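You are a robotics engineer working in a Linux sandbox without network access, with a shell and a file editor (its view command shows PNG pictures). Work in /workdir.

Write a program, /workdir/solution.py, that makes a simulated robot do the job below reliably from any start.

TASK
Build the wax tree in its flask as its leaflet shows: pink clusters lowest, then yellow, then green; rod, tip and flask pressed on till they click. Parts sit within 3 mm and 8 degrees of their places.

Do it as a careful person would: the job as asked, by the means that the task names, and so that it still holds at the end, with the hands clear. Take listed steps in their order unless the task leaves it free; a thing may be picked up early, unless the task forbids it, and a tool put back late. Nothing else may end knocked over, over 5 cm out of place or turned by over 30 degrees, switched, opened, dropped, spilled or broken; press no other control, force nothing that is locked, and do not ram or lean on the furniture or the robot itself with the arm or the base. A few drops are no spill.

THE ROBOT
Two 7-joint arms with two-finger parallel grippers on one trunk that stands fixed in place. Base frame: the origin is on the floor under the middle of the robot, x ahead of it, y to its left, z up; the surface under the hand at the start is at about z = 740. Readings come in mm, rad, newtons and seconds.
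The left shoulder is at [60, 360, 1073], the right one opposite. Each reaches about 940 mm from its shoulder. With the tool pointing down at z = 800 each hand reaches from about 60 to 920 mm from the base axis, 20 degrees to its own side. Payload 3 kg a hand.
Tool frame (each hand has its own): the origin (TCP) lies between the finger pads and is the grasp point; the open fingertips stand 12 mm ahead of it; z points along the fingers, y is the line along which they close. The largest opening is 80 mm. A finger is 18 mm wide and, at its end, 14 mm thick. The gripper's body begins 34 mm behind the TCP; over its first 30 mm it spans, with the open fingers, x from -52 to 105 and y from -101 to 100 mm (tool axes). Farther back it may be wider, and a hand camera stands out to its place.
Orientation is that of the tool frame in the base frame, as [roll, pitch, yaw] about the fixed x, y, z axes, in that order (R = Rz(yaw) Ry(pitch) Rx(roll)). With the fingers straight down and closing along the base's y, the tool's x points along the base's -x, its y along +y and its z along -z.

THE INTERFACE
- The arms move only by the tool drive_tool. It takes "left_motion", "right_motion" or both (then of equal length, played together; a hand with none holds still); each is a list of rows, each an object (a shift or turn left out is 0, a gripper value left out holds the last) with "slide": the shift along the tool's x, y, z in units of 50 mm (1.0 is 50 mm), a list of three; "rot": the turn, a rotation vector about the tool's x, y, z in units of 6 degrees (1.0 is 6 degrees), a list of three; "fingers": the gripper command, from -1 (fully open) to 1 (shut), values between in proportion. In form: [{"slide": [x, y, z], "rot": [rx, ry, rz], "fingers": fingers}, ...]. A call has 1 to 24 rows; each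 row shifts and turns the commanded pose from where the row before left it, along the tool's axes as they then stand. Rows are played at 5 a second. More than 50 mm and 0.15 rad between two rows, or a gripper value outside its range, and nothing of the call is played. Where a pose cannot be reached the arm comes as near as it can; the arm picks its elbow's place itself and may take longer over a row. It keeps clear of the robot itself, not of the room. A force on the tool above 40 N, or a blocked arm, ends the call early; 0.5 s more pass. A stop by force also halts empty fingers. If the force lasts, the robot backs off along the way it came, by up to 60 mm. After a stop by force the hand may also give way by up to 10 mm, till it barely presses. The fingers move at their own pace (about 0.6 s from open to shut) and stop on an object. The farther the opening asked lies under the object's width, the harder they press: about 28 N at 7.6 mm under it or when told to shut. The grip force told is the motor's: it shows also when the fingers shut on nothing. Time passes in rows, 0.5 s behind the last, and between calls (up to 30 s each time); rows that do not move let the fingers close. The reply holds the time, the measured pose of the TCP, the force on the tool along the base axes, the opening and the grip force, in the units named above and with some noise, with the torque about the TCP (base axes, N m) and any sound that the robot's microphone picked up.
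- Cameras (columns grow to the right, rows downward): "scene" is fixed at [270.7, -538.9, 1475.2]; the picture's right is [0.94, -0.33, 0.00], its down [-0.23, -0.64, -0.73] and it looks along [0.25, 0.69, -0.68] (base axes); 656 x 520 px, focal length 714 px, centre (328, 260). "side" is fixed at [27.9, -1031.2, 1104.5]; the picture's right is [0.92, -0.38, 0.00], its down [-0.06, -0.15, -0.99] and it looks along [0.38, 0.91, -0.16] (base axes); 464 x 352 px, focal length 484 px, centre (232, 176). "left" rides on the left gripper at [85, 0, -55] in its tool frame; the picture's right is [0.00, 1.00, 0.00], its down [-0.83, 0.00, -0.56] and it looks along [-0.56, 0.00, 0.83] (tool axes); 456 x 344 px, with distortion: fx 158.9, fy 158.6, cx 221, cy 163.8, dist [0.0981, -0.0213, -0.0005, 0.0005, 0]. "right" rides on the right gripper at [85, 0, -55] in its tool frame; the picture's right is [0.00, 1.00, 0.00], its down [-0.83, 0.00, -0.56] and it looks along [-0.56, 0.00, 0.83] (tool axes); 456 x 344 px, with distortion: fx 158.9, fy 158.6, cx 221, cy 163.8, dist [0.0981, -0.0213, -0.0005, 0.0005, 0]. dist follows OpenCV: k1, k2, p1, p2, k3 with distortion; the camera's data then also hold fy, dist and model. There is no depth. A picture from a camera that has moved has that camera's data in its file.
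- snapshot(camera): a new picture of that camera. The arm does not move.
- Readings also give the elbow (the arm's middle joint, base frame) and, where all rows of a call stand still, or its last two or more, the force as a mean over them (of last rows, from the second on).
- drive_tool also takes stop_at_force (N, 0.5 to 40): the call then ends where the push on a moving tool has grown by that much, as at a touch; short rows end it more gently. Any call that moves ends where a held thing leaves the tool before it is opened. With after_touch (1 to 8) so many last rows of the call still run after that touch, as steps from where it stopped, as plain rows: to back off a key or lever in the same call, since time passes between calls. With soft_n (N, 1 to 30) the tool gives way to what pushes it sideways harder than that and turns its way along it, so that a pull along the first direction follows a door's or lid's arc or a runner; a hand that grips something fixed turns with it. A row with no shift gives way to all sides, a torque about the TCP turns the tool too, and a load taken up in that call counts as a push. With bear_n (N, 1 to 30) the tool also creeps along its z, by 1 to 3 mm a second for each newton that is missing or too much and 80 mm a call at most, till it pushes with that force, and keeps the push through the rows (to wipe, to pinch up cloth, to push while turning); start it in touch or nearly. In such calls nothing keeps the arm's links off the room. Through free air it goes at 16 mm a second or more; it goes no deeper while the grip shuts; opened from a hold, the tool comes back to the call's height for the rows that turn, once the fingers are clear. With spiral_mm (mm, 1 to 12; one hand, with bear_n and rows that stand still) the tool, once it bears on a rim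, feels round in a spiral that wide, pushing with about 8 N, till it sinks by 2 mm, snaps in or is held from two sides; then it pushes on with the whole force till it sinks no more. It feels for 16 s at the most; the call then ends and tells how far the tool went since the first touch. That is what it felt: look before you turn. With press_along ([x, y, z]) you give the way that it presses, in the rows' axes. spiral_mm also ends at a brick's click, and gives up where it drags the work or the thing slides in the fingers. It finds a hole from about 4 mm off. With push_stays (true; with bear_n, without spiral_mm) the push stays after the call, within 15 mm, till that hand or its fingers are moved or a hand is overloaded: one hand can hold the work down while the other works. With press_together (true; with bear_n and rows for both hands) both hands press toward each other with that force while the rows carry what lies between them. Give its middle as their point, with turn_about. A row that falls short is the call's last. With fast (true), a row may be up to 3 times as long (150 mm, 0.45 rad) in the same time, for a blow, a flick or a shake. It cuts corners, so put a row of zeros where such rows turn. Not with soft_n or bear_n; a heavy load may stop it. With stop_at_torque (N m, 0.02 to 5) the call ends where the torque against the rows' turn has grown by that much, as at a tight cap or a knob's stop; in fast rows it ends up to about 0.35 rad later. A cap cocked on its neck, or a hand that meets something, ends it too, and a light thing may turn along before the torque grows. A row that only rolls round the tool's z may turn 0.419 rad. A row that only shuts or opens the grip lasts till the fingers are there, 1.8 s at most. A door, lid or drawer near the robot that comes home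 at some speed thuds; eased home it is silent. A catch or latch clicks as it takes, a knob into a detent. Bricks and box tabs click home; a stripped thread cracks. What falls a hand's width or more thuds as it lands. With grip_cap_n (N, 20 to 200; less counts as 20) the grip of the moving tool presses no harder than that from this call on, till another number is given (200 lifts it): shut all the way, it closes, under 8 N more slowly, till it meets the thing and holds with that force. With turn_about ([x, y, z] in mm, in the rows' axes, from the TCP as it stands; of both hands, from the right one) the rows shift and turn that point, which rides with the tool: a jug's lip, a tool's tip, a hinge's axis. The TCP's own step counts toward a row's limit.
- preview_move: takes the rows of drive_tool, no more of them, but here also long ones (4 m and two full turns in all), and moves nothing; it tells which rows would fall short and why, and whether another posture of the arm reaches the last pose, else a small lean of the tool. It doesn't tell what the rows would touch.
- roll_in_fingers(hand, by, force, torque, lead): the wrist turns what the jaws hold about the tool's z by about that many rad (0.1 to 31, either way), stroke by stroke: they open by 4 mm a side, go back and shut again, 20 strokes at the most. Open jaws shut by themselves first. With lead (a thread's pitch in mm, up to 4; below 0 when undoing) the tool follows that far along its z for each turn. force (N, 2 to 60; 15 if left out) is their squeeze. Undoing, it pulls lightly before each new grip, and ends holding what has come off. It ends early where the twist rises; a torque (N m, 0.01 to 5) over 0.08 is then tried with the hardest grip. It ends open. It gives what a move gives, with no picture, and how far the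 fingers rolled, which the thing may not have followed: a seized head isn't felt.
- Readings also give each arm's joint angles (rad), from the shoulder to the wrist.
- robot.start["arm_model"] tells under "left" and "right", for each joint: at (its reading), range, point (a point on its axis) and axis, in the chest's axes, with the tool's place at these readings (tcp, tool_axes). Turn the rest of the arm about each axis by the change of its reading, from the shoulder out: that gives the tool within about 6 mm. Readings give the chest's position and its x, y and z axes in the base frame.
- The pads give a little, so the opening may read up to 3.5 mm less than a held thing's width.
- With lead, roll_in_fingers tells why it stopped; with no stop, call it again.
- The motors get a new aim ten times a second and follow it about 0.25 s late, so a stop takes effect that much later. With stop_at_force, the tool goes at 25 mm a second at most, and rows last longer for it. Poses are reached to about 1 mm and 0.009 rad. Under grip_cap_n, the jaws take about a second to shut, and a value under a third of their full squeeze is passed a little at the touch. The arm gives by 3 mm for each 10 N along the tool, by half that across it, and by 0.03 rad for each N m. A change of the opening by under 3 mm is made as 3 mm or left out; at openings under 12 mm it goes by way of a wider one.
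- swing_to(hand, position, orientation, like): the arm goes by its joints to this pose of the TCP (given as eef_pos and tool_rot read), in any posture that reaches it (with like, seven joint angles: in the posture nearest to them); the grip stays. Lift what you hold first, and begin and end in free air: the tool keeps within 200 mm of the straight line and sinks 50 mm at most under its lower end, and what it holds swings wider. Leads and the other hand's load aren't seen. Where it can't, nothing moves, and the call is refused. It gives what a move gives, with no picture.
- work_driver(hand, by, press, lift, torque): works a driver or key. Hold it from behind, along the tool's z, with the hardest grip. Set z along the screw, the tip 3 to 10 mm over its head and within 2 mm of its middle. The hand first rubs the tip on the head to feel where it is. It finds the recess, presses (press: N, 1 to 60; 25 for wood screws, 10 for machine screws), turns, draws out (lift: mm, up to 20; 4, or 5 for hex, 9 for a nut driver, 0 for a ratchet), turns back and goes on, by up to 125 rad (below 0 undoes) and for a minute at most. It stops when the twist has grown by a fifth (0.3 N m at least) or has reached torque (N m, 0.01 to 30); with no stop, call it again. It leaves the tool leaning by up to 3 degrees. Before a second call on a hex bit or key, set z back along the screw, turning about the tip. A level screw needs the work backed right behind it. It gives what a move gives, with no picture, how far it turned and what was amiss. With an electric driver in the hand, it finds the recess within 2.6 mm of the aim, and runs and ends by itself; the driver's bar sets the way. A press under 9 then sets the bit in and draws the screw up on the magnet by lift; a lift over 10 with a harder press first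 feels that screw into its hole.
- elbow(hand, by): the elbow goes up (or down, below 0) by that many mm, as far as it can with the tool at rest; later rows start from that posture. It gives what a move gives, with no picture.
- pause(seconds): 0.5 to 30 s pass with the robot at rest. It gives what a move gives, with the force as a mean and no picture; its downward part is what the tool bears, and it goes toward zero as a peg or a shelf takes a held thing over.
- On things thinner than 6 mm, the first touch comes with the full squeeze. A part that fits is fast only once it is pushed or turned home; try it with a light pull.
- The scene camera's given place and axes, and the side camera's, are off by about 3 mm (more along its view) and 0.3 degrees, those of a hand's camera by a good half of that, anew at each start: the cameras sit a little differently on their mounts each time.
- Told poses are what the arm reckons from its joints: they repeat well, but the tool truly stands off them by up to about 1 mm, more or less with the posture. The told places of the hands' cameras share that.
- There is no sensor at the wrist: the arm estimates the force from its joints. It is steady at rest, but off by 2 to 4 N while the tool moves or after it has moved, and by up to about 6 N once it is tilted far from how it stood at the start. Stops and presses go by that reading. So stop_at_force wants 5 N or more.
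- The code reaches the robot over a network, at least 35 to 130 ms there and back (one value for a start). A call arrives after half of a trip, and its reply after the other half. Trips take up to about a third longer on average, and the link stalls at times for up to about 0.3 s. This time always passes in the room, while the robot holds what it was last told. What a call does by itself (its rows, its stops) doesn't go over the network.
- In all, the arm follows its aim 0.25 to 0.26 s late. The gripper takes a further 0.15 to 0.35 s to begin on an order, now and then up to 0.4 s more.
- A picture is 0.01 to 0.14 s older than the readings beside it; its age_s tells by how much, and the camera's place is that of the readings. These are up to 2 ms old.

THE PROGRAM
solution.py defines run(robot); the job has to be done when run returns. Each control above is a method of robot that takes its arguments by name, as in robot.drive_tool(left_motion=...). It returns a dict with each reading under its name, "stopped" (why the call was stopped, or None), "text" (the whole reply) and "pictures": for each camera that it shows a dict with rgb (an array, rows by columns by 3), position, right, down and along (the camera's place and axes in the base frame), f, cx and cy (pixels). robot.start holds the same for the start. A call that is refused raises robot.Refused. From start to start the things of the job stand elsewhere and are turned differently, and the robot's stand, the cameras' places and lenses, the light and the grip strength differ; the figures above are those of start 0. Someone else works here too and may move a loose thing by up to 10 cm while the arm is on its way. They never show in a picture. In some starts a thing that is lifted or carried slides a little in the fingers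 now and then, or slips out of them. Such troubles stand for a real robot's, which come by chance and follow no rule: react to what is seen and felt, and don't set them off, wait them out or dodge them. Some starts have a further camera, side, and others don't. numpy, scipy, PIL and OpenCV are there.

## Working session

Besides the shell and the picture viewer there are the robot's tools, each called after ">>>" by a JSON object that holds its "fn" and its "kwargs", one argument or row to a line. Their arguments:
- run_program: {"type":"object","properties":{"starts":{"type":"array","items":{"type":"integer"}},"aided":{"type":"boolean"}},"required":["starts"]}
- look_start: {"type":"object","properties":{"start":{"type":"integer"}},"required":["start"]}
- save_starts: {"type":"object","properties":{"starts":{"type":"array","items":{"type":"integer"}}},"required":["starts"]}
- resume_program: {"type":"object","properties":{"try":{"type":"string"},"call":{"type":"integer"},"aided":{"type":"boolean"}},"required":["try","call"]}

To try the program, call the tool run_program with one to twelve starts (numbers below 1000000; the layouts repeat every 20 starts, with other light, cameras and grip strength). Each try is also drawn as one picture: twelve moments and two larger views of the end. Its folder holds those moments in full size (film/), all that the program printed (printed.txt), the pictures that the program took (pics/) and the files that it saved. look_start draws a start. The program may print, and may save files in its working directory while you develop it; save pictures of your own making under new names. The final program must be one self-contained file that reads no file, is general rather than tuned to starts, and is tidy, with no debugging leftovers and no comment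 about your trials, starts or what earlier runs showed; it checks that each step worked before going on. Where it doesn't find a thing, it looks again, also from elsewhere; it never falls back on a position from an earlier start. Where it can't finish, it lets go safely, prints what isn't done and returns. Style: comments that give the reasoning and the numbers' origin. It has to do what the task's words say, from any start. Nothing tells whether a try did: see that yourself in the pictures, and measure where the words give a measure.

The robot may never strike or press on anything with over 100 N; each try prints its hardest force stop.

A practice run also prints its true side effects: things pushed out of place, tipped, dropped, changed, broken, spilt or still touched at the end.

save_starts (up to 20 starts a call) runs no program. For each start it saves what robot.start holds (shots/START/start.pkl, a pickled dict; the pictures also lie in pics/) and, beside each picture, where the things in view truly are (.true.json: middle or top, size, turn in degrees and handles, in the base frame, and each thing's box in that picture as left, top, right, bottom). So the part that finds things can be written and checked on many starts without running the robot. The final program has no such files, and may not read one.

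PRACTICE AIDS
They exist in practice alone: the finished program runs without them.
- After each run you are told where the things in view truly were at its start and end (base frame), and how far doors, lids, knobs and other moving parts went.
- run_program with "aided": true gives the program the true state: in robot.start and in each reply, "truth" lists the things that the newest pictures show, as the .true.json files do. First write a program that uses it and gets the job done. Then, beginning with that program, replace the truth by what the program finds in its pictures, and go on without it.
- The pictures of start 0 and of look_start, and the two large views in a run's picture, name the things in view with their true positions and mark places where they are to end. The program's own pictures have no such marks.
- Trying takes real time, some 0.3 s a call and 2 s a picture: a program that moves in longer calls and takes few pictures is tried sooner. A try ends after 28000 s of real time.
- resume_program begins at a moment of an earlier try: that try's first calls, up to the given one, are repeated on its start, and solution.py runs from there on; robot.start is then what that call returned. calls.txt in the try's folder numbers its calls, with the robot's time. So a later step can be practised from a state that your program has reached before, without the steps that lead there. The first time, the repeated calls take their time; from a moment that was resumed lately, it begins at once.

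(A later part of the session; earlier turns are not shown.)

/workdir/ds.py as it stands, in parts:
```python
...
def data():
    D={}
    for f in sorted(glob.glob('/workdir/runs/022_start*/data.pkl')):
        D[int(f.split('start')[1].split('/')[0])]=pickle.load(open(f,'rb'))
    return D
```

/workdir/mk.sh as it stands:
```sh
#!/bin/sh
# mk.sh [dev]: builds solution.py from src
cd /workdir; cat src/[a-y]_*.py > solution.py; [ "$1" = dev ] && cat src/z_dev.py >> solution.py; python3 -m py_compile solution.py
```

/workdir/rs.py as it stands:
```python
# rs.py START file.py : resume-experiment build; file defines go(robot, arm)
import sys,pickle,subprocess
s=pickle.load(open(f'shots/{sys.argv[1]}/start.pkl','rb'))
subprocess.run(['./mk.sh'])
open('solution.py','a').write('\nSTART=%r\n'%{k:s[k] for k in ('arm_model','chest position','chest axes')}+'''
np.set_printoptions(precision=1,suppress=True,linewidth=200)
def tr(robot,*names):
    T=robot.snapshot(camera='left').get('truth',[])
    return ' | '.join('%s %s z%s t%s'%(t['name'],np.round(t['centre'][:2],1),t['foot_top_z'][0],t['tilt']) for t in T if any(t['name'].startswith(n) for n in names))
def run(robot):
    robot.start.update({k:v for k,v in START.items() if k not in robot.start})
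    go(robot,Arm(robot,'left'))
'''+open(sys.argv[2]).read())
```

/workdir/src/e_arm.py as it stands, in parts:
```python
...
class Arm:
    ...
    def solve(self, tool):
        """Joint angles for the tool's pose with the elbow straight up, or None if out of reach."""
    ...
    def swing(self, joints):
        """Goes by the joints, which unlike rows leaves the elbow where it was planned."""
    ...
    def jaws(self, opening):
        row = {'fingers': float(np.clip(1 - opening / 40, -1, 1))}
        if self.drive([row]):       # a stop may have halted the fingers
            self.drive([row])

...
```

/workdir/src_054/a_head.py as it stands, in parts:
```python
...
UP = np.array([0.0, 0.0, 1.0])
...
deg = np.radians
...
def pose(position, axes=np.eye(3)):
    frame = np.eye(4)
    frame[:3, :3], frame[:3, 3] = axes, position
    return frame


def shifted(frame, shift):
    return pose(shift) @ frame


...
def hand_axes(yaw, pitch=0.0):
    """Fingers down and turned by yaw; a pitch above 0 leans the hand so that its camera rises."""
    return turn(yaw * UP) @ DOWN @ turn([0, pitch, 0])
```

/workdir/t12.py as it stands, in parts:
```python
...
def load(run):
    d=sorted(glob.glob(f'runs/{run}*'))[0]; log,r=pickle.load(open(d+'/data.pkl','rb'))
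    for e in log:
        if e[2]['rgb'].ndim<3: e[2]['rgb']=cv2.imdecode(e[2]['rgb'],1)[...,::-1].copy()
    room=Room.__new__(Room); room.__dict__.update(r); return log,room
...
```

View /workdir/v/a.png

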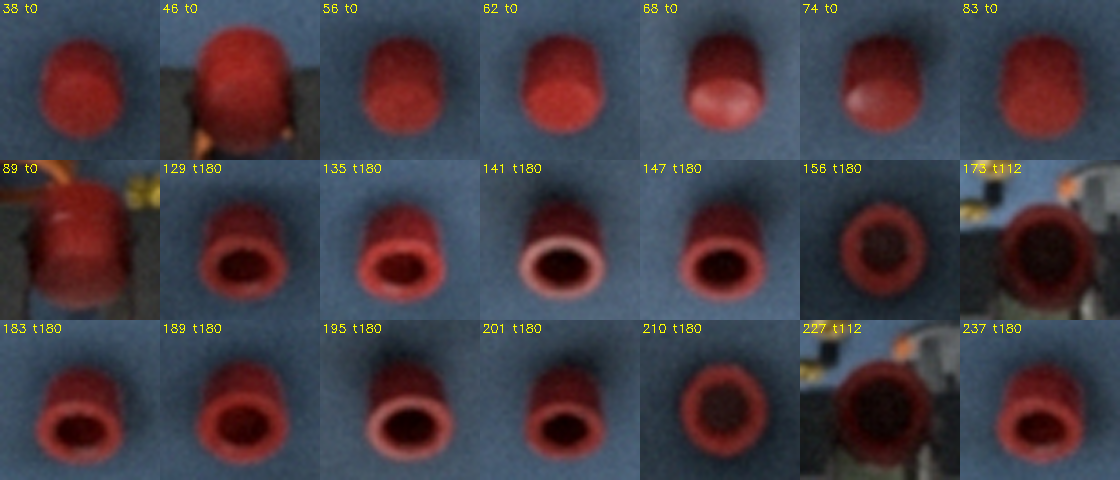

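```bash
cd /workdir; ls runs/052*/log.txt; grep -n "RELEASE\|SURVEY" runs/052_start330/log.txt | head -5; cat > x4.py <<'E'
def tip(robot):
    t = [t for t in robot.snapshot(camera='left')['truth'] if t['name'] == 'wax tip']
    return t[0] if t else None
def go(robot, arm):
    arm.jaws(40)
    arm.swing(arm.solve(pose([420, -100, 960], hand_axes(deg(90)))))
    for end, h in ((62, 30), (56, 23), (68, 37)):
        t = tip(robot); print('now', t['centre'], t['tilt'], t['yaw'], t['foot_top_z'])
        if t['tilt'] < 170: break
        spot = np.array([*t['centre'][:2], 740.]); yaw = deg(90)
        g = pose(spot + 8 * UP, hand_axes(yaw, deg(-28))) @ pose([2, 0, -12])
        arm.swing(arm.solve(shifted(g, 150 * UP))); arm.go(shifted(g, 20 * UP), within=.8, stop_at_force=8); arm.go(g, within=.8, stop_at_force=8)
        arm.jaws(0); arm.go(shifted(arm.tool, 50 * UP))
        e = pose(spot + h * UP, hand_axes(yaw, deg(end)))
        arm.go(shifted(e, 30 * UP)); arm.go(e, 5, within=1, stop_at_force=8)
        t = tip(robot); print(' held', t['centre'], t['tilt'], arm.opening)
        arm.jaws(40); robot.pause(seconds=1); t = tip(robot); print(' let go', t['centre'], t['tilt'])
        arm.go(shifted(arm.tool, 100 * UP)); arm.swing(arm.solve(pose(spot + 200 * UP, hand_axes(yaw))))
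    t = tip(robot); print('now', t['centre'], t['tilt'], t['yaw'], t['foot_top_z'])
E
```

```text
runs/052_start330/log.txt
runs/052_start337/log.txt
1:[29 35s] SURVEY 13 missing [] left 530.0 ceil 881.0 905.0
8:[48 76s] RELEASE tip loose tcp [ 373.  -130.9  756.6] grip 16.0 27.8
16:[94 166s] RELEASE tip loose tcp [ 389.2 -109.9  781.5] grip 16.2 28.0
17:[124 206s] SURVEY 13 missing [] left 530.0 ceil 876.0 876.0
25:[175 312s] RELEASE tip loose tcp [ 368.3 -125.1  760.7] grip 16.0 28.1
```

>>> {"fn": "save_starts", "kwargs": {
  "starts": [330]
}}

```text
shots/330: start.pkl, pics/000_scene.true.json, pics/000_right.true.json, pics/000_left.true.json, pics/000_side.true.json
```

```bash
cd /workdir; python3 rs.py 330 x4.py; python3 - <<'E'
import pickle
log,_=pickle.load(open('/workdir/runs/052_start330/data.pkl','rb'))
T={}
for e in log:
    if 95<e[0]<150:
        for t in e[7]: T[(t['name'],tuple(t['centre'][:2]))]=t['tilt']
print([k for k in T if k[1][1]>-320])
E
```

```text
[('sprue base', (605.0, 138.0)), ('bead cluster', (549.0, 221.0)), ('bead cluster', (451.0, 113.0)), ('disc cluster', (462.0, 356.0)), ('disc cluster', (540.0, -81.0)), ('earring cluster', (541.0, 44.0)), ('earring cluster', (338.0, 338.0)), ('earring cluster', (419.0, -3.0)), ('earring cluster', (422.0, 196.0)), ('flask sleeve', (514.0, -165.0)), ('sprue rod', (605.0, 20.0)), ('wax tip', (401.0, -110.0)), ('casting flask', (688.0, -104.0)), ('end plate', (458.0, -280.0)), ('hatch panel', (590.0, -263.0)), ('barrel panel', (590.0, -305.0)), ('wax tree leaflet', (855.0, 215.0))]
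```

```bash
cd /workdir && ls && cat mk.sh && wc -l src/*.py && cat x4.py
```

```text
__pycache__
dbg72.png
ds.py
e1.py
e2.py
e3.py
e4.py
e5.py
e6.py
e7.py
e8.py
ed.py
exp.sh
exp022.py
exp_head.py
fitleaf.py
free1.png
free2.png
hist.py
layouts.pkl
lib0.py
lk.py
lk2.py
lk3.py
m2.py
mk.sh
mont.py
mounts.pkl
p_tmp.py
pics
rooms.pkl
rooms2.pkl
rs.py
rs2.sh
runs
shots
slips.py
solution.py
solution_054.py
sr.py
src
src_037
src_040
src_043
src_046
src_052
src_054
start0
t1.py
t10.py
t11.py
t12.py
t13.py
t14.py
t15.py
t16.py
t17.py
t18.py
t19.py
t2.py
t20.py
t21.py
t22.py
t23.py
t24.py
t25.py
t26.py
t27.py
t28.py
t29.py
t3.py
t30.py
t31.py
t32.py
t33.py
t4.py
t5.py
t6.py
t7.py
t8.py
t9.py
tb.py
tools.py
truth_all.txt
v
x1.py
x2.py
x3.py
x4.py
#!/bin/sh
# mk.sh [dev]: builds solution.py from src
cd /workdir; cat src/[a-y]_*.py > solution.py; [ "$1" = dev ] && cat src/z_dev.py >> solution.py; python3 -m py_compile solution.py
   74 src/a_head.py
   80 src/b_shapes.py
  281 src/c_vision.py
  162 src/d_room.py
  186 src/e_arm.py
  186 src/f_plan.py
  393 src/g_bench.py
  300 src/h_job.py
  138 src/z_dev.py
 1800 total
def tip(robot):
    t = [t for t in robot.snapshot(camera='left')['truth'] if t['name'] == 'wax tip']
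    return t[0] if t else None
def go(robot, arm):
    arm.jaws(40)
    arm.swing(arm.solve(pose([420, -100, 960], hand_axes(deg(90)))))
    for end, h in ((62, 30), (56, 23), (68, 37)):
        t = tip(robot); print('now', t['centre'], t['tilt'], t['yaw'], t['foot_top_z'])
        if t['tilt'] < 170: break
        spot = np.array([*t['centre'][:2], 740.]); yaw = deg(90)
        g = pose(spot + 8 * UP, hand_axes(yaw, deg(-28))) @ pose([2, 0, -12])
        arm.swing(arm.solve(shifted(g, 150 * UP))); arm.go(shifted(g, 20 * UP), within=.8, stop_at_force=8); arm.go(g, within=.8, stop_at_force=8)
        arm.jaws(0); arm.go(shifted(arm.tool, 50 * UP))
        e = pose(spot + h * UP, hand_axes(yaw, deg(end)))
        arm.go(shifted(e, 30 * UP)); arm.go(e, 5, within=1, stop_at_force=8)
        t = tip(robot); print(' held', t['centre'], t['tilt'], arm.opening)
        arm.jaws(40); robot.pause(seconds=1); t = tip(robot); print(' let go', t['centre'], t['tilt'])
        arm.go(shifted(arm.tool, 100 * UP)); arm.swing(arm.solve(pose(spot + 200 * UP, hand_axes(yaw))))
    t = tip(robot); print('now', t['centre'], t['tilt'], t['yaw'], t['foot_top_z'])
```

```bash
cd /workdir && cat src/a_head.py src/b_shapes.py
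```

```text
"""Builds the wax tree in its flask, in the order of the leaflet.

    1 base   2 rod, pressed in   3 two pink   4 two yellow   5 four green clusters,
    each a quarter turn from the one below   6 tip, pressed on   7 flask, pressed on   8 sleeve

Parts are found by fitting their outlines to the hand camera's pictures. Every grip is chosen from
many by its clearance from the other things, and every step is looked at before the next begins.
Lengths are in mm and angles in rad, in the base frame unless a comment says otherwise.
"""
import itertools
from typing import NamedTuple

import cv2
import numpy as np
from scipy import ndimage, optimize, stats
from scipy.spatial import ConvexHull, cKDTree
from scipy.spatial.transform import Rotation

TABLE = 740.0                      # height of the table top, given with the robot
UP = np.array([0.0, 0.0, 1.0])
DOWN = np.diag([-1.0, 1.0, -1.0])  # tool axes with the fingers down, closing along the base's y
deg = np.radians


class Unfinished(Exception):
    """The job cannot go on."""


def turn(vector):
    return Rotation.from_rotvec(vector).as_matrix()


def turn_of(matrix):
    return Rotation.from_matrix(matrix).as_rotvec()


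def wrap(angle, period=2 * np.pi):
    return (angle + period / 2) % period - period / 2


def pose(position, axes=np.eye(3)):
    frame = np.eye(4)
    frame[:3, :3], frame[:3, 3] = axes, position
    return frame


def shifted(frame, shift):
    return pose(shift) @ frame


def spun(frame, angle, about):
    """The frame turned about the vertical through that point."""
    return pose(about, turn(angle * UP)) @ shifted(frame, -about)


def place(frame, points):
    return points @ frame[:3, :3].T + frame[:3, 3]


def distance(frame, other):
    return np.linalg.norm((frame - other)[:3, 3])


def angle_between(frame, other):
    return np.linalg.norm(turn_of(frame[:3, :3].T @ other[:3, :3]))


def yaw_of(frame):
    return np.arctan2(frame[1, 0], frame[0, 0])


def hand_axes(yaw, pitch=0.0):
    """Fingers down and turned by yaw; a pitch above 0 leans the hand so that its camera rises."""
    return turn(yaw * UP) @ DOWN @ turn([0, pitch, 0])


# ---------------------------------------------------------------------------------------- shapes
# A shape is a list of convex pieces, each given by its corners. The sizes are measured on the
# parts' coloured outlines. A part's origin is the middle of its foot; a cluster's long axis is its x.

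def circle(radius, z, count=20):
    angles = np.arange(count) * 2 * np.pi / count
    return np.stack([radius * np.cos(angles), radius * np.sin(angles), np.full(count, z)], 1)


def cylinder(radius, foot, top, count=20):
    return np.vstack([circle(radius, foot, count), circle(radius, top, count)])


def lathed(profile, count):
    """A round body from (radius, height) pairs, in short pieces that bend with the lens."""
    return [np.vstack([circle(*low, count), circle(*high, count)])
            for low, high in zip(profile, profile[1:])]


def tube(outer, inner, height, count):
    rings = np.stack([circle(r, z, count) for r in (outer, inner) for z in (0, height)], 1)
    return [np.vstack([rings[i - 1], rings[i]]) for i in range(count)]


def box(xs, ys, zs):
    return np.array(list(itertools.product(xs, ys, zs)), float)


def upright_disc(middle, radius, thickness):
    return cylinder(radius, -thickness / 2, thickness / 2, 12)[:, [0, 2, 1]] + middle


def ball(middle, radius):
    return np.vstack([circle(radius * np.cos(a), radius * np.sin(a), 10)
                      for a in deg([-70, -35, 0, 35, 70])]) + middle


def cluster(pattern, angles):
    """A hub with a fan of like patterns on either side."""
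    return tube(8.5, 5.75, 11, 12) + [piece @ turn(deg(side + angle) * UP).T
                                      for side in (0, 180) for angle in angles for piece in pattern]


STALK = box((8, 14), (-0.8, 0.8), (4.7, 6.3))
HOOK = [box((9, 14.2), (-1.2, 1.2), (0.6, 10.7)), box((13, 17.6), (-1.1, 1.1), (1, 4.5)),
        box((17, 23.5), (-0.2, 0.2), (3.6, 4.2))]
HUB, ROD_LENGTH, FLASK_LENGTH, FLASK_RADIUS = 11.0, 111.0, 126.0, 30.0
SLEEVE_LENGTH, SLEEVE_RADIUS = 34.0, 32.2
CLUSTERS = ('pink', 'yellow', 'green')
SHAPES = {
    'pink': cluster([STALK, ball([17.6, 0, 6], 5.8)], (-31, 0, 31)),
    'yellow': cluster([STALK, upright_disc([17.4, 0, 6.1], 4.6, 2.7)], (-35, -11.7, 11.7, 35)),
    'green': cluster(HOOK, (-36.5, -18.2, 0, 18.2, 36.5)),
    'base': [cylinder(36.6, 2.2, 14.8, 32)],
    'rod': [cylinder(4.5, 0, 10, 12), cylinder(7.3, 10, 15.3)]      # stub and collar
    + lathed([(4.85, z) for z in [*np.arange(14, 103, HUB), 107.5]] + [(3.5, ROD_LENGTH)], 12),
    'tip': [cylinder(8.2, 0, 12.3)],
    'flask': lathed([(FLASK_RADIUS, z) for z in np.linspace(0, FLASK_LENGTH, 10)], 28),
    'sleeve': tube(SLEEVE_RADIUS, 31, 12, 24)       # its foot is thin-walled and goes over the flask
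    + [piece + 12 * UP for piece in tube(SLEEVE_RADIUS, 27.6, SLEEVE_LENGTH - 12, 24)],
    # A flask that stands mirrors the table. All that shows of it is its bright upper rim.
    'rim': [piece + (FLASK_LENGTH - 0.3) * UP for piece in tube(FLASK_RADIUS, 28, 0.3, 36)],
}


def finger_shape(opening):
    """The two fingers in the tool's axes: a pad, and an arm that slopes out to the body."""
    finger = [box((-9, 9), (0, 14), (-6, 12)),
              np.vstack([box((-9, 9), (1, 15), (-4,)), box((-11, 11), (8, 27), (-34,))])]
    return [(piece + [0, opening / 2, 0]) * [1, side, 1] for piece in finger for side in (1, -1)]


BODY = [np.vstack([box((-18, 18), (-102, 102), (-34,)), box((-31, 31), (-102, 102), (-80, -100))]),
        box((-52, -28), (-15, 15), (-82, -45)),                                  # plug
        box((74, 110), (-18, 18), (-82, -46)),                                   # camera
        np.vstack([box((25,), (-9, 9), (-99, -91)), box((80,), (-9, 9), (-74, -66))]),  # its stalk
        box((-30, 30), (0, 90), (-150, -110)),                                   # wrist socket
        cylinder(48, -265, -100, 8)]                                             # wrist
```

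```bash
cd /workdir && cat src/c_vision.py src/d_room.py
```

```text
# ---------------------------------------------------------------------------------------- vision
# Colours are told by their tint against the table's: (log red/green, log blue/green) less that of
# the table in the same picture, which takes out the light and the camera's cast. For each wax or
# rubber colour: the range of the tint's direction in degrees, and the strengths over which a pixel
# goes from table to part. Measured tints: pink (0.7, 0), red (1.35, -0.3), orange (1, -1),
# yellow (0.45, -1.3), green (-0.55, -0.7), and GREY for steel, black rubber and the walls.
TINTS = {'pink': (-25, 25, 0.25, 0.6), 'rod': (-30, 10, 0.4, 1.0), 'tip': (-30, 10, 0.4, 1.0),
         'sleeve': (-56, -32, 0.45, 0.95), 'yellow': (-92, -54, 0.35, 0.9),
         'green': (-165, -102, 0.15, 0.65)}
GREY = np.array([0.26, -0.22])
ALIKE = [{'pink', 'rod', 'tip'}, {'base', 'flask'}]    # too near in tint to be told apart at an edge


def ramp(value, low, high):
    return np.clip((value - low) / (high - low), 0, 1).astype(np.float32)


class Part:
    """A part of the kit and where it is. state: 'loose', 'held' or 'built'."""

    def __init__(self, kind, frame, shape=None):
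        self.kind, self.frame, self.state = kind, frame, 'loose'
        self.own_shape = shape

    @property
    def shape(self):
        """The pieces that can be seen: a rod that stands has its stub in a hole."""
        stands = self.kind == 'rod' and self.state != 'held' and self.frame[2, 2] > 0.7
        return self.own_shape or SHAPES[self.kind][int(stands):]

    def lies(self):
        return abs(self.frame[2, 2]) < 0.5

    def outline(self):
        """A copy to fit to pictures."""
        if self.kind == 'flask' and not self.lies():
            return Part('rim', self.frame)
        return Part(self.kind, self.frame, self.shape)

    def pieces(self):
        return [place(self.frame, piece) for piece in self.shape]

    def corners(self):
        return place(self.frame, np.vstack(self.shape))

    def middle(self):
        own = np.vstack(self.shape)
        return place(self.frame, (own.min(0) + own.max(0)) / 2)


class View:
    """One picture of a hand camera, with the fingers masked."""

    def __init__(self, picture, tool, opening, mount):
        self.picture, self.masks, self.scenery = picture, {}, {}
        self.size = np.array(picture['rgb'].shape[1::-1])
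        self.remount(mount)
        hand = [place(tool, piece) for piece in finger_shape(opening)]
        self.open = cv2.dilate(self.draw(hand), np.ones((5, 5))) == 0
        palm = self.project(place(tool, box((18,), (-100, -50, 0, 50, 100), (-34,))))
        self.open[int(palm[:, 1].min()) - 6:] = False

        # The table is the commonest bluish tint among what lies below the camera.
        logs = np.log(picture['rgb'].astype(np.float32) + 4)
        tint, shade = logs[..., [0, 2]] - logs[..., 1:2], logs.mean(2)
        bluish = self.open & (tint[..., 1] - tint[..., 0] > 0.12) & (tint[..., 1] > 0.02)
        bluish = bluish if bluish.any() else self.open
        counts, us, vs = np.histogram2d(*tint[bluish].T, bins=60, range=[[-0.8, 0.4], [-0.4, 0.8]])
        i, j = np.unravel_index(ndimage.gaussian_filter(counts, 1).argmax(), counts.shape)
        table = self.open & (np.linalg.norm(tint - [us[i] + 0.01, vs[j] + 0.01], axis=2) < 0.08)
        table = table if table.any() else bluish
        self.tint = tint - np.median(tint[table], axis=0)
        self.shade = shade - np.median(shade[table])

    def remount(self, mount):
        """mount: the camera's shift and turn from its told place, in its own axes."""
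        told = np.array([self.picture[name] for name in ('right', 'down', 'along')], float)
        self.position = np.asarray(self.picture['position']) + mount[:3] @ told
        self.axes = turn(mount[3:]) @ told

    def project(self, points):
        camera = self.picture
        local = (points - self.position) @ self.axes.T
        # What lies far outside the picture is drawn in to where the lens model still holds.
        depth = np.maximum(local[..., 2], np.hypot(local[..., 0], local[..., 1]) / 1.9 + 1e-6)
        x, y = local[..., 0] / depth, local[..., 1] / depth
        k1, k2, p1, p2, k3 = camera.get('dist', np.zeros(5))
        rr = x * x + y * y
        gain = 1 + rr * (k1 + rr * (k2 + rr * k3))
        x, y = (x * gain + 2 * p1 * x * y + p2 * (rr + 2 * x * x),
                y * gain + p1 * (rr + 2 * y * y) + 2 * p2 * x * y)
        return np.stack([camera['f'] * x + camera['cx'],
                         camera.get('fy', camera['f']) * y + camera['cy']], -1)

    def draw(self, pieces, corner=(0, 0), size=None, fine=1):
        """How far the pieces cover each pixel of a window, drawn `fine` times finer."""
        width, height = self.size if size is None else size
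        canvas = np.zeros((height * fine, width * fine), np.uint8)
        if pieces:
            pixels = (self.project(np.vstack(pieces)) - corner + 0.5) * fine - 0.5
            pixels = np.round(pixels * 16).astype(np.int32)
            for piece in np.split(pixels, np.cumsum([len(piece) for piece in pieces])[:-1]):
                cv2.fillConvexPoly(canvas, cv2.convexHull(piece), 255, shift=4)
        canvas = cv2.resize(canvas, (int(width), int(height)), interpolation=cv2.INTER_AREA)
        return canvas.astype(np.float32) / 255

    def mask(self, kind):
        """For each pixel, from 0 to 1, how far it has the colour of that kind of part."""
        if kind not in self.masks:
            strength = np.linalg.norm(self.tint, axis=2)
            if kind in TINTS:
                first, last, low, high = TINTS[kind]
                hue = np.degrees(np.arctan2(self.tint[..., 1], self.tint[..., 0]))
                mask = ramp(strength, low, high) * ramp(np.minimum(hue - first, last - hue), -2, 3)
                if kind == 'pink':      # red is a stronger pink that leans to yellow
                    mask *= 1 - ramp(strength, 0.9, 1.1) * ramp(hue, -4, -8)
            elif kind == 'rim':
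                ridge = cv2.morphologyEx(self.shade, cv2.MORPH_TOPHAT, np.ones((9, 9)))
                mask = ramp(ridge, 0.15, 0.45) * ramp(np.linalg.norm(self.tint - GREY, axis=2), 0.4, 0.3)
            elif kind == 'table':
                mask = ramp(strength, 0.16, 0.08)
            else:
                grey = ramp(np.linalg.norm(self.tint - GREY, axis=2), 0.27, 0.13)
                mask = grey * ramp(self.shade, -0.15, -0.4) if kind == 'base' else grey
            self.masks[kind] = mask * self.open
        return self.masks[kind]

    def sample(self, image, points):
        """The image's values where the points show; 0 outside of it."""
        pixels = self.project(points)
        return ndimage.map_coordinates(image.astype(np.float32),
                                       [pixels[..., 1], pixels[..., 0]], order=1)


class Window:
    """The piece of a view round one part, without what may hide the part or be taken for it."""

    def __init__(self, view, part, others, reach):
        self.view, self.shape = view, part.shape
        corners = part.corners()
        pixels = view.project(corners)
        self.scale = view.picture['f'] / np.linalg.norm(part.middle() - view.position)   # px a mm
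        border = reach * self.scale + 4
        self.corner = np.clip(pixels.min(0) - border, 0, view.size - 2).astype(int)
        end = np.clip(pixels.max(0) + border, self.corner + 2, view.size).astype(int)
        self.size = end - self.corner
        self.fine = int(np.clip(320 // self.size.max(), 2, 5))
        alike = next((kinds for kinds in ALIKE if part.kind in kinds), {part.kind})
        # Its like on the tree overlap it too much to be masked, so they are drawn with it.
        kin = [other for other in others if other is not part and other.kind == part.kind
               and other.state == 'built' and other.kind in CLUSTERS]
        hiding = [piece for other in others if other is not part and other not in kin
                  and (other.kind in alike or other.corners()[:, 2].max() > corners[:, 2].min() + 3)
                  for piece in other.pieces()]
        hiding += view.scenery.get(part.kind, [])
        area = np.s_[self.corner[1]:end[1], self.corner[0]:end[0]]
        hidden = cv2.dilate(view.draw(hiding, self.corner, self.size), np.ones((5, 5))) > 0
        self.known = (view.open[area] & ~hidden).astype(np.float32)
        self.colour = view.mask(part.kind)[area] * self.known
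        whole = np.ptp(pixels, axis=0).prod()
        framed = np.ptp(np.clip(pixels, 0, view.size), axis=0).prod() / max(whole, 1)
        alone = view.draw(part.pieces(), self.corner, self.size, self.fine)
        self.seen = framed * (alone * self.known).sum() / max(alone.sum(), 1)
        self.kin = view.draw([piece for other in kin for piece in other.pieces()],
                             self.corner, self.size, self.fine)

    def drawn(self, frame):
        pieces = [place(frame, piece) for piece in self.shape]
        return np.maximum(self.view.draw(pieces, self.corner, self.size, self.fine), self.kin)

    def misfit(self, frame, blur):
        return cv2.GaussianBlur(self.drawn(frame) * self.known - self.colour, (0, 0), blur).ravel()

    def overlap(self, frame):
        """Common area of outline and colour over their mean area: 1 for a perfect fit."""
        drawn, colour = (cv2.GaussianBlur(image, (0, 0), 1.0)
                         for image in (self.drawn(frame) * self.known, self.colour))
        return 2 * np.minimum(drawn, colour).sum() / max(drawn.sum() + colour.sum(), 1)


def fit(part, views, others, free='xyw', reach=6.0):
    """Moves the part till its outline covers its colour in the views. Returns the overlap,
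    or None where no view shows enough of it.

    free: x, y, z for shifts along and u, v, w for turns about the base axes.
    reach: about how far the part may be off.
    """
    windows = [Window(view, part, others, reach) for view in views]
    windows = [window for window in windows if window.seen > 0.3]
    if not windows:
        return None
    scale = max(window.scale for window in windows)
    middle, radius = part.middle(), np.ptp(part.corners(), axis=0).max() / 2
    # A step of one unit moves the outline by about half a pixel.
    units = np.diag([1, 1, 1, 1 / radius, 1 / radius, 1 / radius]) * 0.5 / scale
    units = units[['xyzuvw'.index(name) for name in free]]

    def moved(steps):
        change = steps @ units
        return pose(middle + change[:3], turn(change[3:])) @ shifted(part.frame, -middle)

    def misfit(steps, blur):
        return np.concatenate([window.misfit(moved(steps), blur) for window in windows])

    steps = np.zeros(len(free))
    for blur in (max(1.5, reach * scale / 2), 1.0):       # Gauss-Newton, blurred at first
        for _ in range(6):
            rest = misfit(steps, blur)
            slopes = np.stack([misfit(steps + unit, blur) - misfit(steps - unit, blur)
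                               for unit in np.eye(len(free))], 1) / 2
            normal = slopes.T @ slopes
            step = np.linalg.solve(normal + np.eye(len(free)) * (1e-3 * normal.max() + 1e-6),
                                   -slopes.T @ rest)
            steps += np.clip(step, -4 * blur, 4 * blur)
            if np.abs(step).max() < 0.15 * blur:
                break
    part.frame = moved(steps)
    return float(np.average([window.overlap(part.frame) for window in windows],
                            weights=[window.seen * window.scale for window in windows]))


# For each cluster seen from above: the ring in which its patterns show as spokes, and differences
# of red, green and blue that are all above 0 for its colour alone.
SPOKES = {'pink': ((18, 23), [(1, -1, 0), (0, -0.7, 1)]), 'yellow': ((18, 23), [(0, 1, -1), (1, 0, -1)]),
          'green': ((15, 24), [(-1, 1, 0), (0, 1, -1)])}


def match_turns(part, view, others, play):
    """How well a view down the rod agrees with that cluster turned by each of -90 to 89 degrees,
    how well it agrees with the cluster not being there, and how far off its place the cluster
    seems to be. That is tried up to `play` mm each way: 1 mm off, the spokes no longer match."""
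    radii, mixes = SPOKES[part.kind]
    ring = place(part.frame, np.stack([circle(radius, 5, 360) for radius in np.linspace(*radii, 10)]))

    def cover(other):
        return view.sample(view.draw(other.pieces(), fine=3), ring)

    def spokes(image):
        image = ndimage.gaussian_filter1d(image, 1.2, mode='wrap')
        pattern = ((image - np.average(image, 1, known + 1e-6)[:, None]) * known).ravel()
        return pattern / (np.linalg.norm(pattern) + 1e-9)

    known, kin = view.sample(view.open, ring), np.zeros(ring.shape[:2])
    for other in others:
        levels = (other.corners()[:, 2].max() - part.corners()[:, 2].max()) / HUB
        if other.kind == part.kind and other is not part:
            kin = np.maximum(kin, cover(other) * 1.6 ** levels)     # each lies in the shade of the next
        elif levels > 0.5:
            known *= ndimage.minimum_filter1d(1 - cover(other), 5, mode='wrap')
    colour = np.maximum((view.picture['rgb'] @ np.transpose(mixes)).min(2), 0)
    steps = np.arange(-play, play + 0.1, 0.5)
    shifts = box(steps, steps, (0,))
    seen = np.array([spokes(view.sample(colour, ring + shift)) for shift in shifts])
    own = np.maximum(cover(part), np.roll(cover(part), 180, 1))
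    matches = np.array([seen @ spokes(np.maximum(np.roll(own, angle, 1), kin)) for angle in range(-90, 90)])
    return matches.max(1), (seen @ spokes(kin)).max(), shifts[matches.max(0).argmax()]


def calibrate(views, parts):
    """The camera's offset on its mount: that which makes the views agree on the small parts."""
    marks = [part for part in parts if part.kind in ('pink', 'yellow', 'green', 'tip')]
    sightings = []
    for view, (index, mark) in itertools.product(views, enumerate(marks)):
        probe = Part(mark.kind, mark.frame)
        others = [part for part in parts if part is not mark]
        if Window(view, probe, others, 0).seen > 0.95 and fit(probe, [view], others, 'xy') > 0.6:
            sightings.append((view, index, view.project(probe.middle())))
    middles = np.array([mark.middle() for mark in marks])

    def misfit(values):
        for view in views:
            view.remount(values[:6])
        points = middles + np.pad(values[6:].reshape(-1, 2), ((0, 0), (0, 1)))
        errors = [(view.project(points[index]) - pixel) / 0.3 for view, index, pixel in sightings]
        # The mount is told to be off by some 2 mm and 0.2 degrees.
        return np.concatenate(errors + [values[:3] / 2, values[3:6] / deg(0.3), values[6:] / 10])

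    return optimize.least_squares(misfit, np.zeros(6 + 2 * len(marks)), loss='soft_l1',
                                  x_scale='jac').x[:6]


# ------------------------------------------------------------------------------------------ room
CELL = 5.0
GRID = np.stack(np.meshgrid(np.arange(150, 1150, CELL), np.arange(-550, 800, CELL), [0.0],
                            indexing='ij'), -1)[:, :, 0]
LEAFLET_LEAN = 0.543            # the leaflets stand like tents, 265 high, their faces leaning 144 back
LEAFLET_WIDTH = 420.0
KIT_WIDTH = 800.0               # this kit lies within that of the table's left end; another follows


class Room:
    """What stays where it is: the table's edges, the wall, the leaflets and other people's things."""

    def __init__(self, views):
        ground = GRID + TABLE * UP
        free = np.max([view.sample(view.mask('table'), ground) for view in views], axis=0) > 0.5
        xs, ys = GRID[:, 0, 0], GRID[0, :, 1]
        rows = np.flatnonzero(free[:, (ys > 0) & (ys < 400)].mean(1) > 0.5)
        if len(rows) < 40:
            raise Unfinished('the table is not in view')
        self.front = xs[rows[0]]
        self.left = ys[np.flatnonzero(free[rows[5]:rows[35]].mean(0) > 0.5)[-1]]
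        self.wall = self.left + 15      # the table stands that far off the wall

        # The other kit's leaflet begins where the table is hidden for a depth of 100.
        ahead = ndimage.maximum_filter1d(free[:, ys < self.left - KIT_WIDTH].mean(1), 21, origin=-10)
        self.back = xs[rows[35] + np.argmax(ahead[rows[35]:] < 0.3)] - CELL

        # This kit's leaflet may stand nearer and askew. It hides over half of a band of 700.
        band = (ys < self.left) & (ys > self.left - 700)
        foot = rows[35] + np.argmax(free[rows[35]:, band].mean(1) < 0.55)
        strip = free[foot - 7:foot + 7, band]
        edge = strip[0] & ~strip[-1]
        across, depth = ys[band][edge], xs[foot - 7] + CELL * (strip[:, edge].sum(0) - 0.5)
        skew, start = stats.theilslopes(depth, across, method='joint')[:2]
        hidden = 1.0 * (~free[foot + 8] & (ys < self.left))
        middle = ys[band][ndimage.uniform_filter1d(hidden, int(LEAFLET_WIDTH / CELL))[band].argmax()]
        self.leaflet = pose([start + skew * middle, middle, TABLE], turn(-skew * UP))
        self.things = np.zeros((0, 3))

    def gap(self, points):
        """How far the hull of these points stays from the wall and the leaflets."""
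        face = np.array([-1, 0, LEAFLET_LEAN]) / np.hypot(1, LEAFLET_LEAN)
        local = place(np.linalg.inv(self.leaflet), points)
        # It is enough that one of the planes through the leaflet's slanting edges lies between.
        leaflet = max((np.cos(a) * local @ face + np.sin(a) * local[:, 1]).min()
                      - abs(np.sin(a)) * (LEAFLET_WIDTH / 2 + 10) for a in deg(np.arange(-90, 91, 30)))
        return min(leaflet, ((points - [self.back, 0, TABLE]) @ face).min(), self.wall - points[:, 1].max())

    def inside(self, points, margin=0.0):
        """Whether the points are over the open table, by that margin."""
        x, y, local = points[..., 0], points[..., 1], place(np.linalg.inv(self.leaflet), points)
        beside = np.maximum(-local[..., 0], abs(local[..., 1]) - LEAFLET_WIDTH / 2)
        return np.min([x - self.front, self.back - x, self.left - y, beside], axis=0) > margin

    def scenery(self):
        """For each kind of part, tiles that cover what else has its colour:
        the wall and the leaflets are grey, and the floor is green."""
        ys = np.arange(-900, self.left + 300, 50)
        back = [box((self.back - 4, self.back + 200), (y - 25, y + 25), (TABLE,)) for y in ys]
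        left = [box((x - 25, x + 25), (self.left, self.left + 150), (TABLE,))
                for x in np.arange(self.front, 1100, 50)]
        front = [box((x - 100, x), (y - 25, y + 25), (TABLE,)) for y in ys
                 for x in self.front + 3 - np.arange(0, 400, 100)]
        face = self.leaflet @ pose([-4, 0, 0], turn([0, np.arctan(LEAFLET_LEAN), 0]))
        leaflet = [place(face, box((0,), (y, y + 55), (z, z + 75)))
                   for y in np.arange(-220, 220, 55) for z in np.arange(0, 300, 75)]
        return {'base': back + left + leaflet, 'flask': back + left + leaflet, 'green': front}

    def map_things(self, views, parts):
        """The tops of all that is neither table nor kit: columns end where a view sees past them."""
        hulls = [part.corners() for part in parts]
        kit = [cv2.dilate(view.draw(hulls), np.ones((7, 7))) > 0 for view in views]
        columns = GRID[self.inside(GRID, 30)] + TABLE * UP
        tops = []
        for height in np.arange(2, 200, 6):
            points = columns + height * UP
            past = np.max([view.sample(view.mask('table'), points) for view in views], axis=0)
            strange = np.sum([view.sample(view.open & ~known, points)
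                              for view, known in zip(views, kit)], axis=0)
            solid = (past < 0.5) & (strange > 1.5)
            if height > 2:
                tops.append(points[~solid] - 3 * UP)
            columns = columns[solid]
        self.things = np.vstack(tops + [columns + 200 * UP])


LYING = {'flask': pose([-FLASK_LENGTH / 2, 0, FLASK_RADIUS], turn([0, np.pi / 2, 0])),
         'sleeve': pose([-SLEEVE_LENGTH / 2, 0, SLEEVE_RADIUS], turn([0, np.pi / 2, 0])),
         'rod': pose([-ROD_LENGTH / 2, 0, 8.9], turn([0, deg(92), 0]))}      # propped on its collar
END_FOR_END = pose(SLEEVE_LENGTH * UP, turn([np.pi, 0, 0]))                  # a sleeve upside down
# The ways in which each kind may rest on the table, the usual one first: its frames about the spot,
# the heights at which its colour shows there, about how far that spreads, and the least overlap of
# a find. True finds give 0.7 to 0.95; the other kit's grey plate gives a lying flask up to 0.8.
RESTS = {**dict.fromkeys(CLUSTERS, [([np.eye(4)], (6,), 14, 0.55)]),
         'base': [([np.eye(4)], (6,), 28, 0.7)],
         'tip': [([np.eye(4)], (8,), 6, 0.55)],
         'sleeve': [([np.eye(4), LYING['sleeve']], (17, 32), 32, 0.55)],
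         # The floor of the rod's holder is 10 thick. A rod that has fallen back into it may lean.
         'rod': [([pose(10 * UP), np.eye(4)], (35, 55, 75, 95, 115), 4, 0.7),
                 ([LYING['rod']], (5,), 30, 0.6),
                 ([pose(10 * UP, turn([0, 0.1, 0]))], (60, 70, 80), 4, 0.75)],
         'flask': [([LYING['flask']], (FLASK_RADIUS,), 24, 0.83),
                   ([np.eye(4)], (FLASK_LENGTH,), 40, 0.5)]}


def candidates(kind, heights, spread, views, room):
    """Places on the table where the views agree on the colour of that kind, the best first."""
    colour, shown = (sum(view.sample(image(view), GRID + (TABLE + height) * UP)
                         for view in views for height in heights)
                     for image in (lambda view: view.mask(kind), lambda view: view.open))
    area = room.inside(GRID, 5) & (GRID[..., 1] > room.left - KIT_WIDTH)
    agreed = np.where(room.inside(GRID), colour / np.maximum(shown, 1), 0)
    score = ndimage.gaussian_filter(agreed, 0.6 * spread / CELL)
    if kind == 'rim':
        ring = np.abs(np.hypot(*np.mgrid[-7:8, -7:8]) * CELL - FLASK_RADIUS + 1) < 3
        score = 3 * (ndimage.correlate(agreed, ring / ring.sum()) - score)
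    peaks = area & (score == ndimage.maximum_filter(score, 7)) & (score > 0.12)
    return GRID[peaks][np.argsort(-score[peaks])] + TABLE * UP


def free_axes(part):
    """What a fit can tell of a part on the table: a round part that stands has no turn to it."""
    return 'xyw' if part.kind in CLUSTERS or part.lies() else 'xy'


def fit_at(part, spot, views, others):
    """Fits the part, whose frame is given about the spot. Returns the mean overlap."""
    yaws = deg(np.arange(0, 180, 22.5)) if 'w' in free_axes(part) else [0]
    frames = [pose(spot, turn(yaw * UP)) @ part.frame for yaw in yaws]
    part.frame = frames[0]
    windows = [Window(view, part, others, 70 if part.lies() else 15) for view in views]
    part.frame = max(frames, key=lambda frame: sum(window.overlap(frame) for window in windows))
    if 0.5 < part.frame[2, 2] < 0.999:      # it leans, by an angle that has yet to be found
        fit(part, views, others, 'xyzuv', 20)
    fit(part, views, others, free_axes(part), 12)
    if part.kind == 'rod' and part.lies():      # only its collar tells which end is which
        ends = [Part('rod', part.frame), Part('rod', spun(part.frame, np.pi, part.middle()))]
        part.frame = max(ends, key=lambda end: fit(end, views, others, 'xyw', 3) or 0).frame
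    windows = [Window(view, part, others, 12) for view in views]
    overlaps = [window.overlap(part.frame) for window in windows if window.seen > 0.55]
    return np.mean(overlaps) if len(overlaps) > 1 else 0


def find(kind, count, views, room, others):
    """Up to `count` parts of that kind, the best fits first."""
    parts = []
    for rests, heights, spread, least in RESTS[kind]:
        found = []
        spots = candidates(Part(kind, rests[0]).outline().kind, heights, spread, views, room)
        for spot, rest in itertools.product(spots[:count + 3], rests):
            probe = Part(kind, rest).outline()
            overlap = fit_at(probe, spot, views, others)
            if overlap > least and room.inside(probe.middle(), 5):
                found.append((overlap, Part(kind, probe.frame)))
        for _, part in sorted(found, key=lambda entry: -entry[0]):
            if all(np.linalg.norm(part.middle() - other.middle()) > 20 for other in parts):
                parts.append(part)
        if parts:
            break
    return parts[:count]
```

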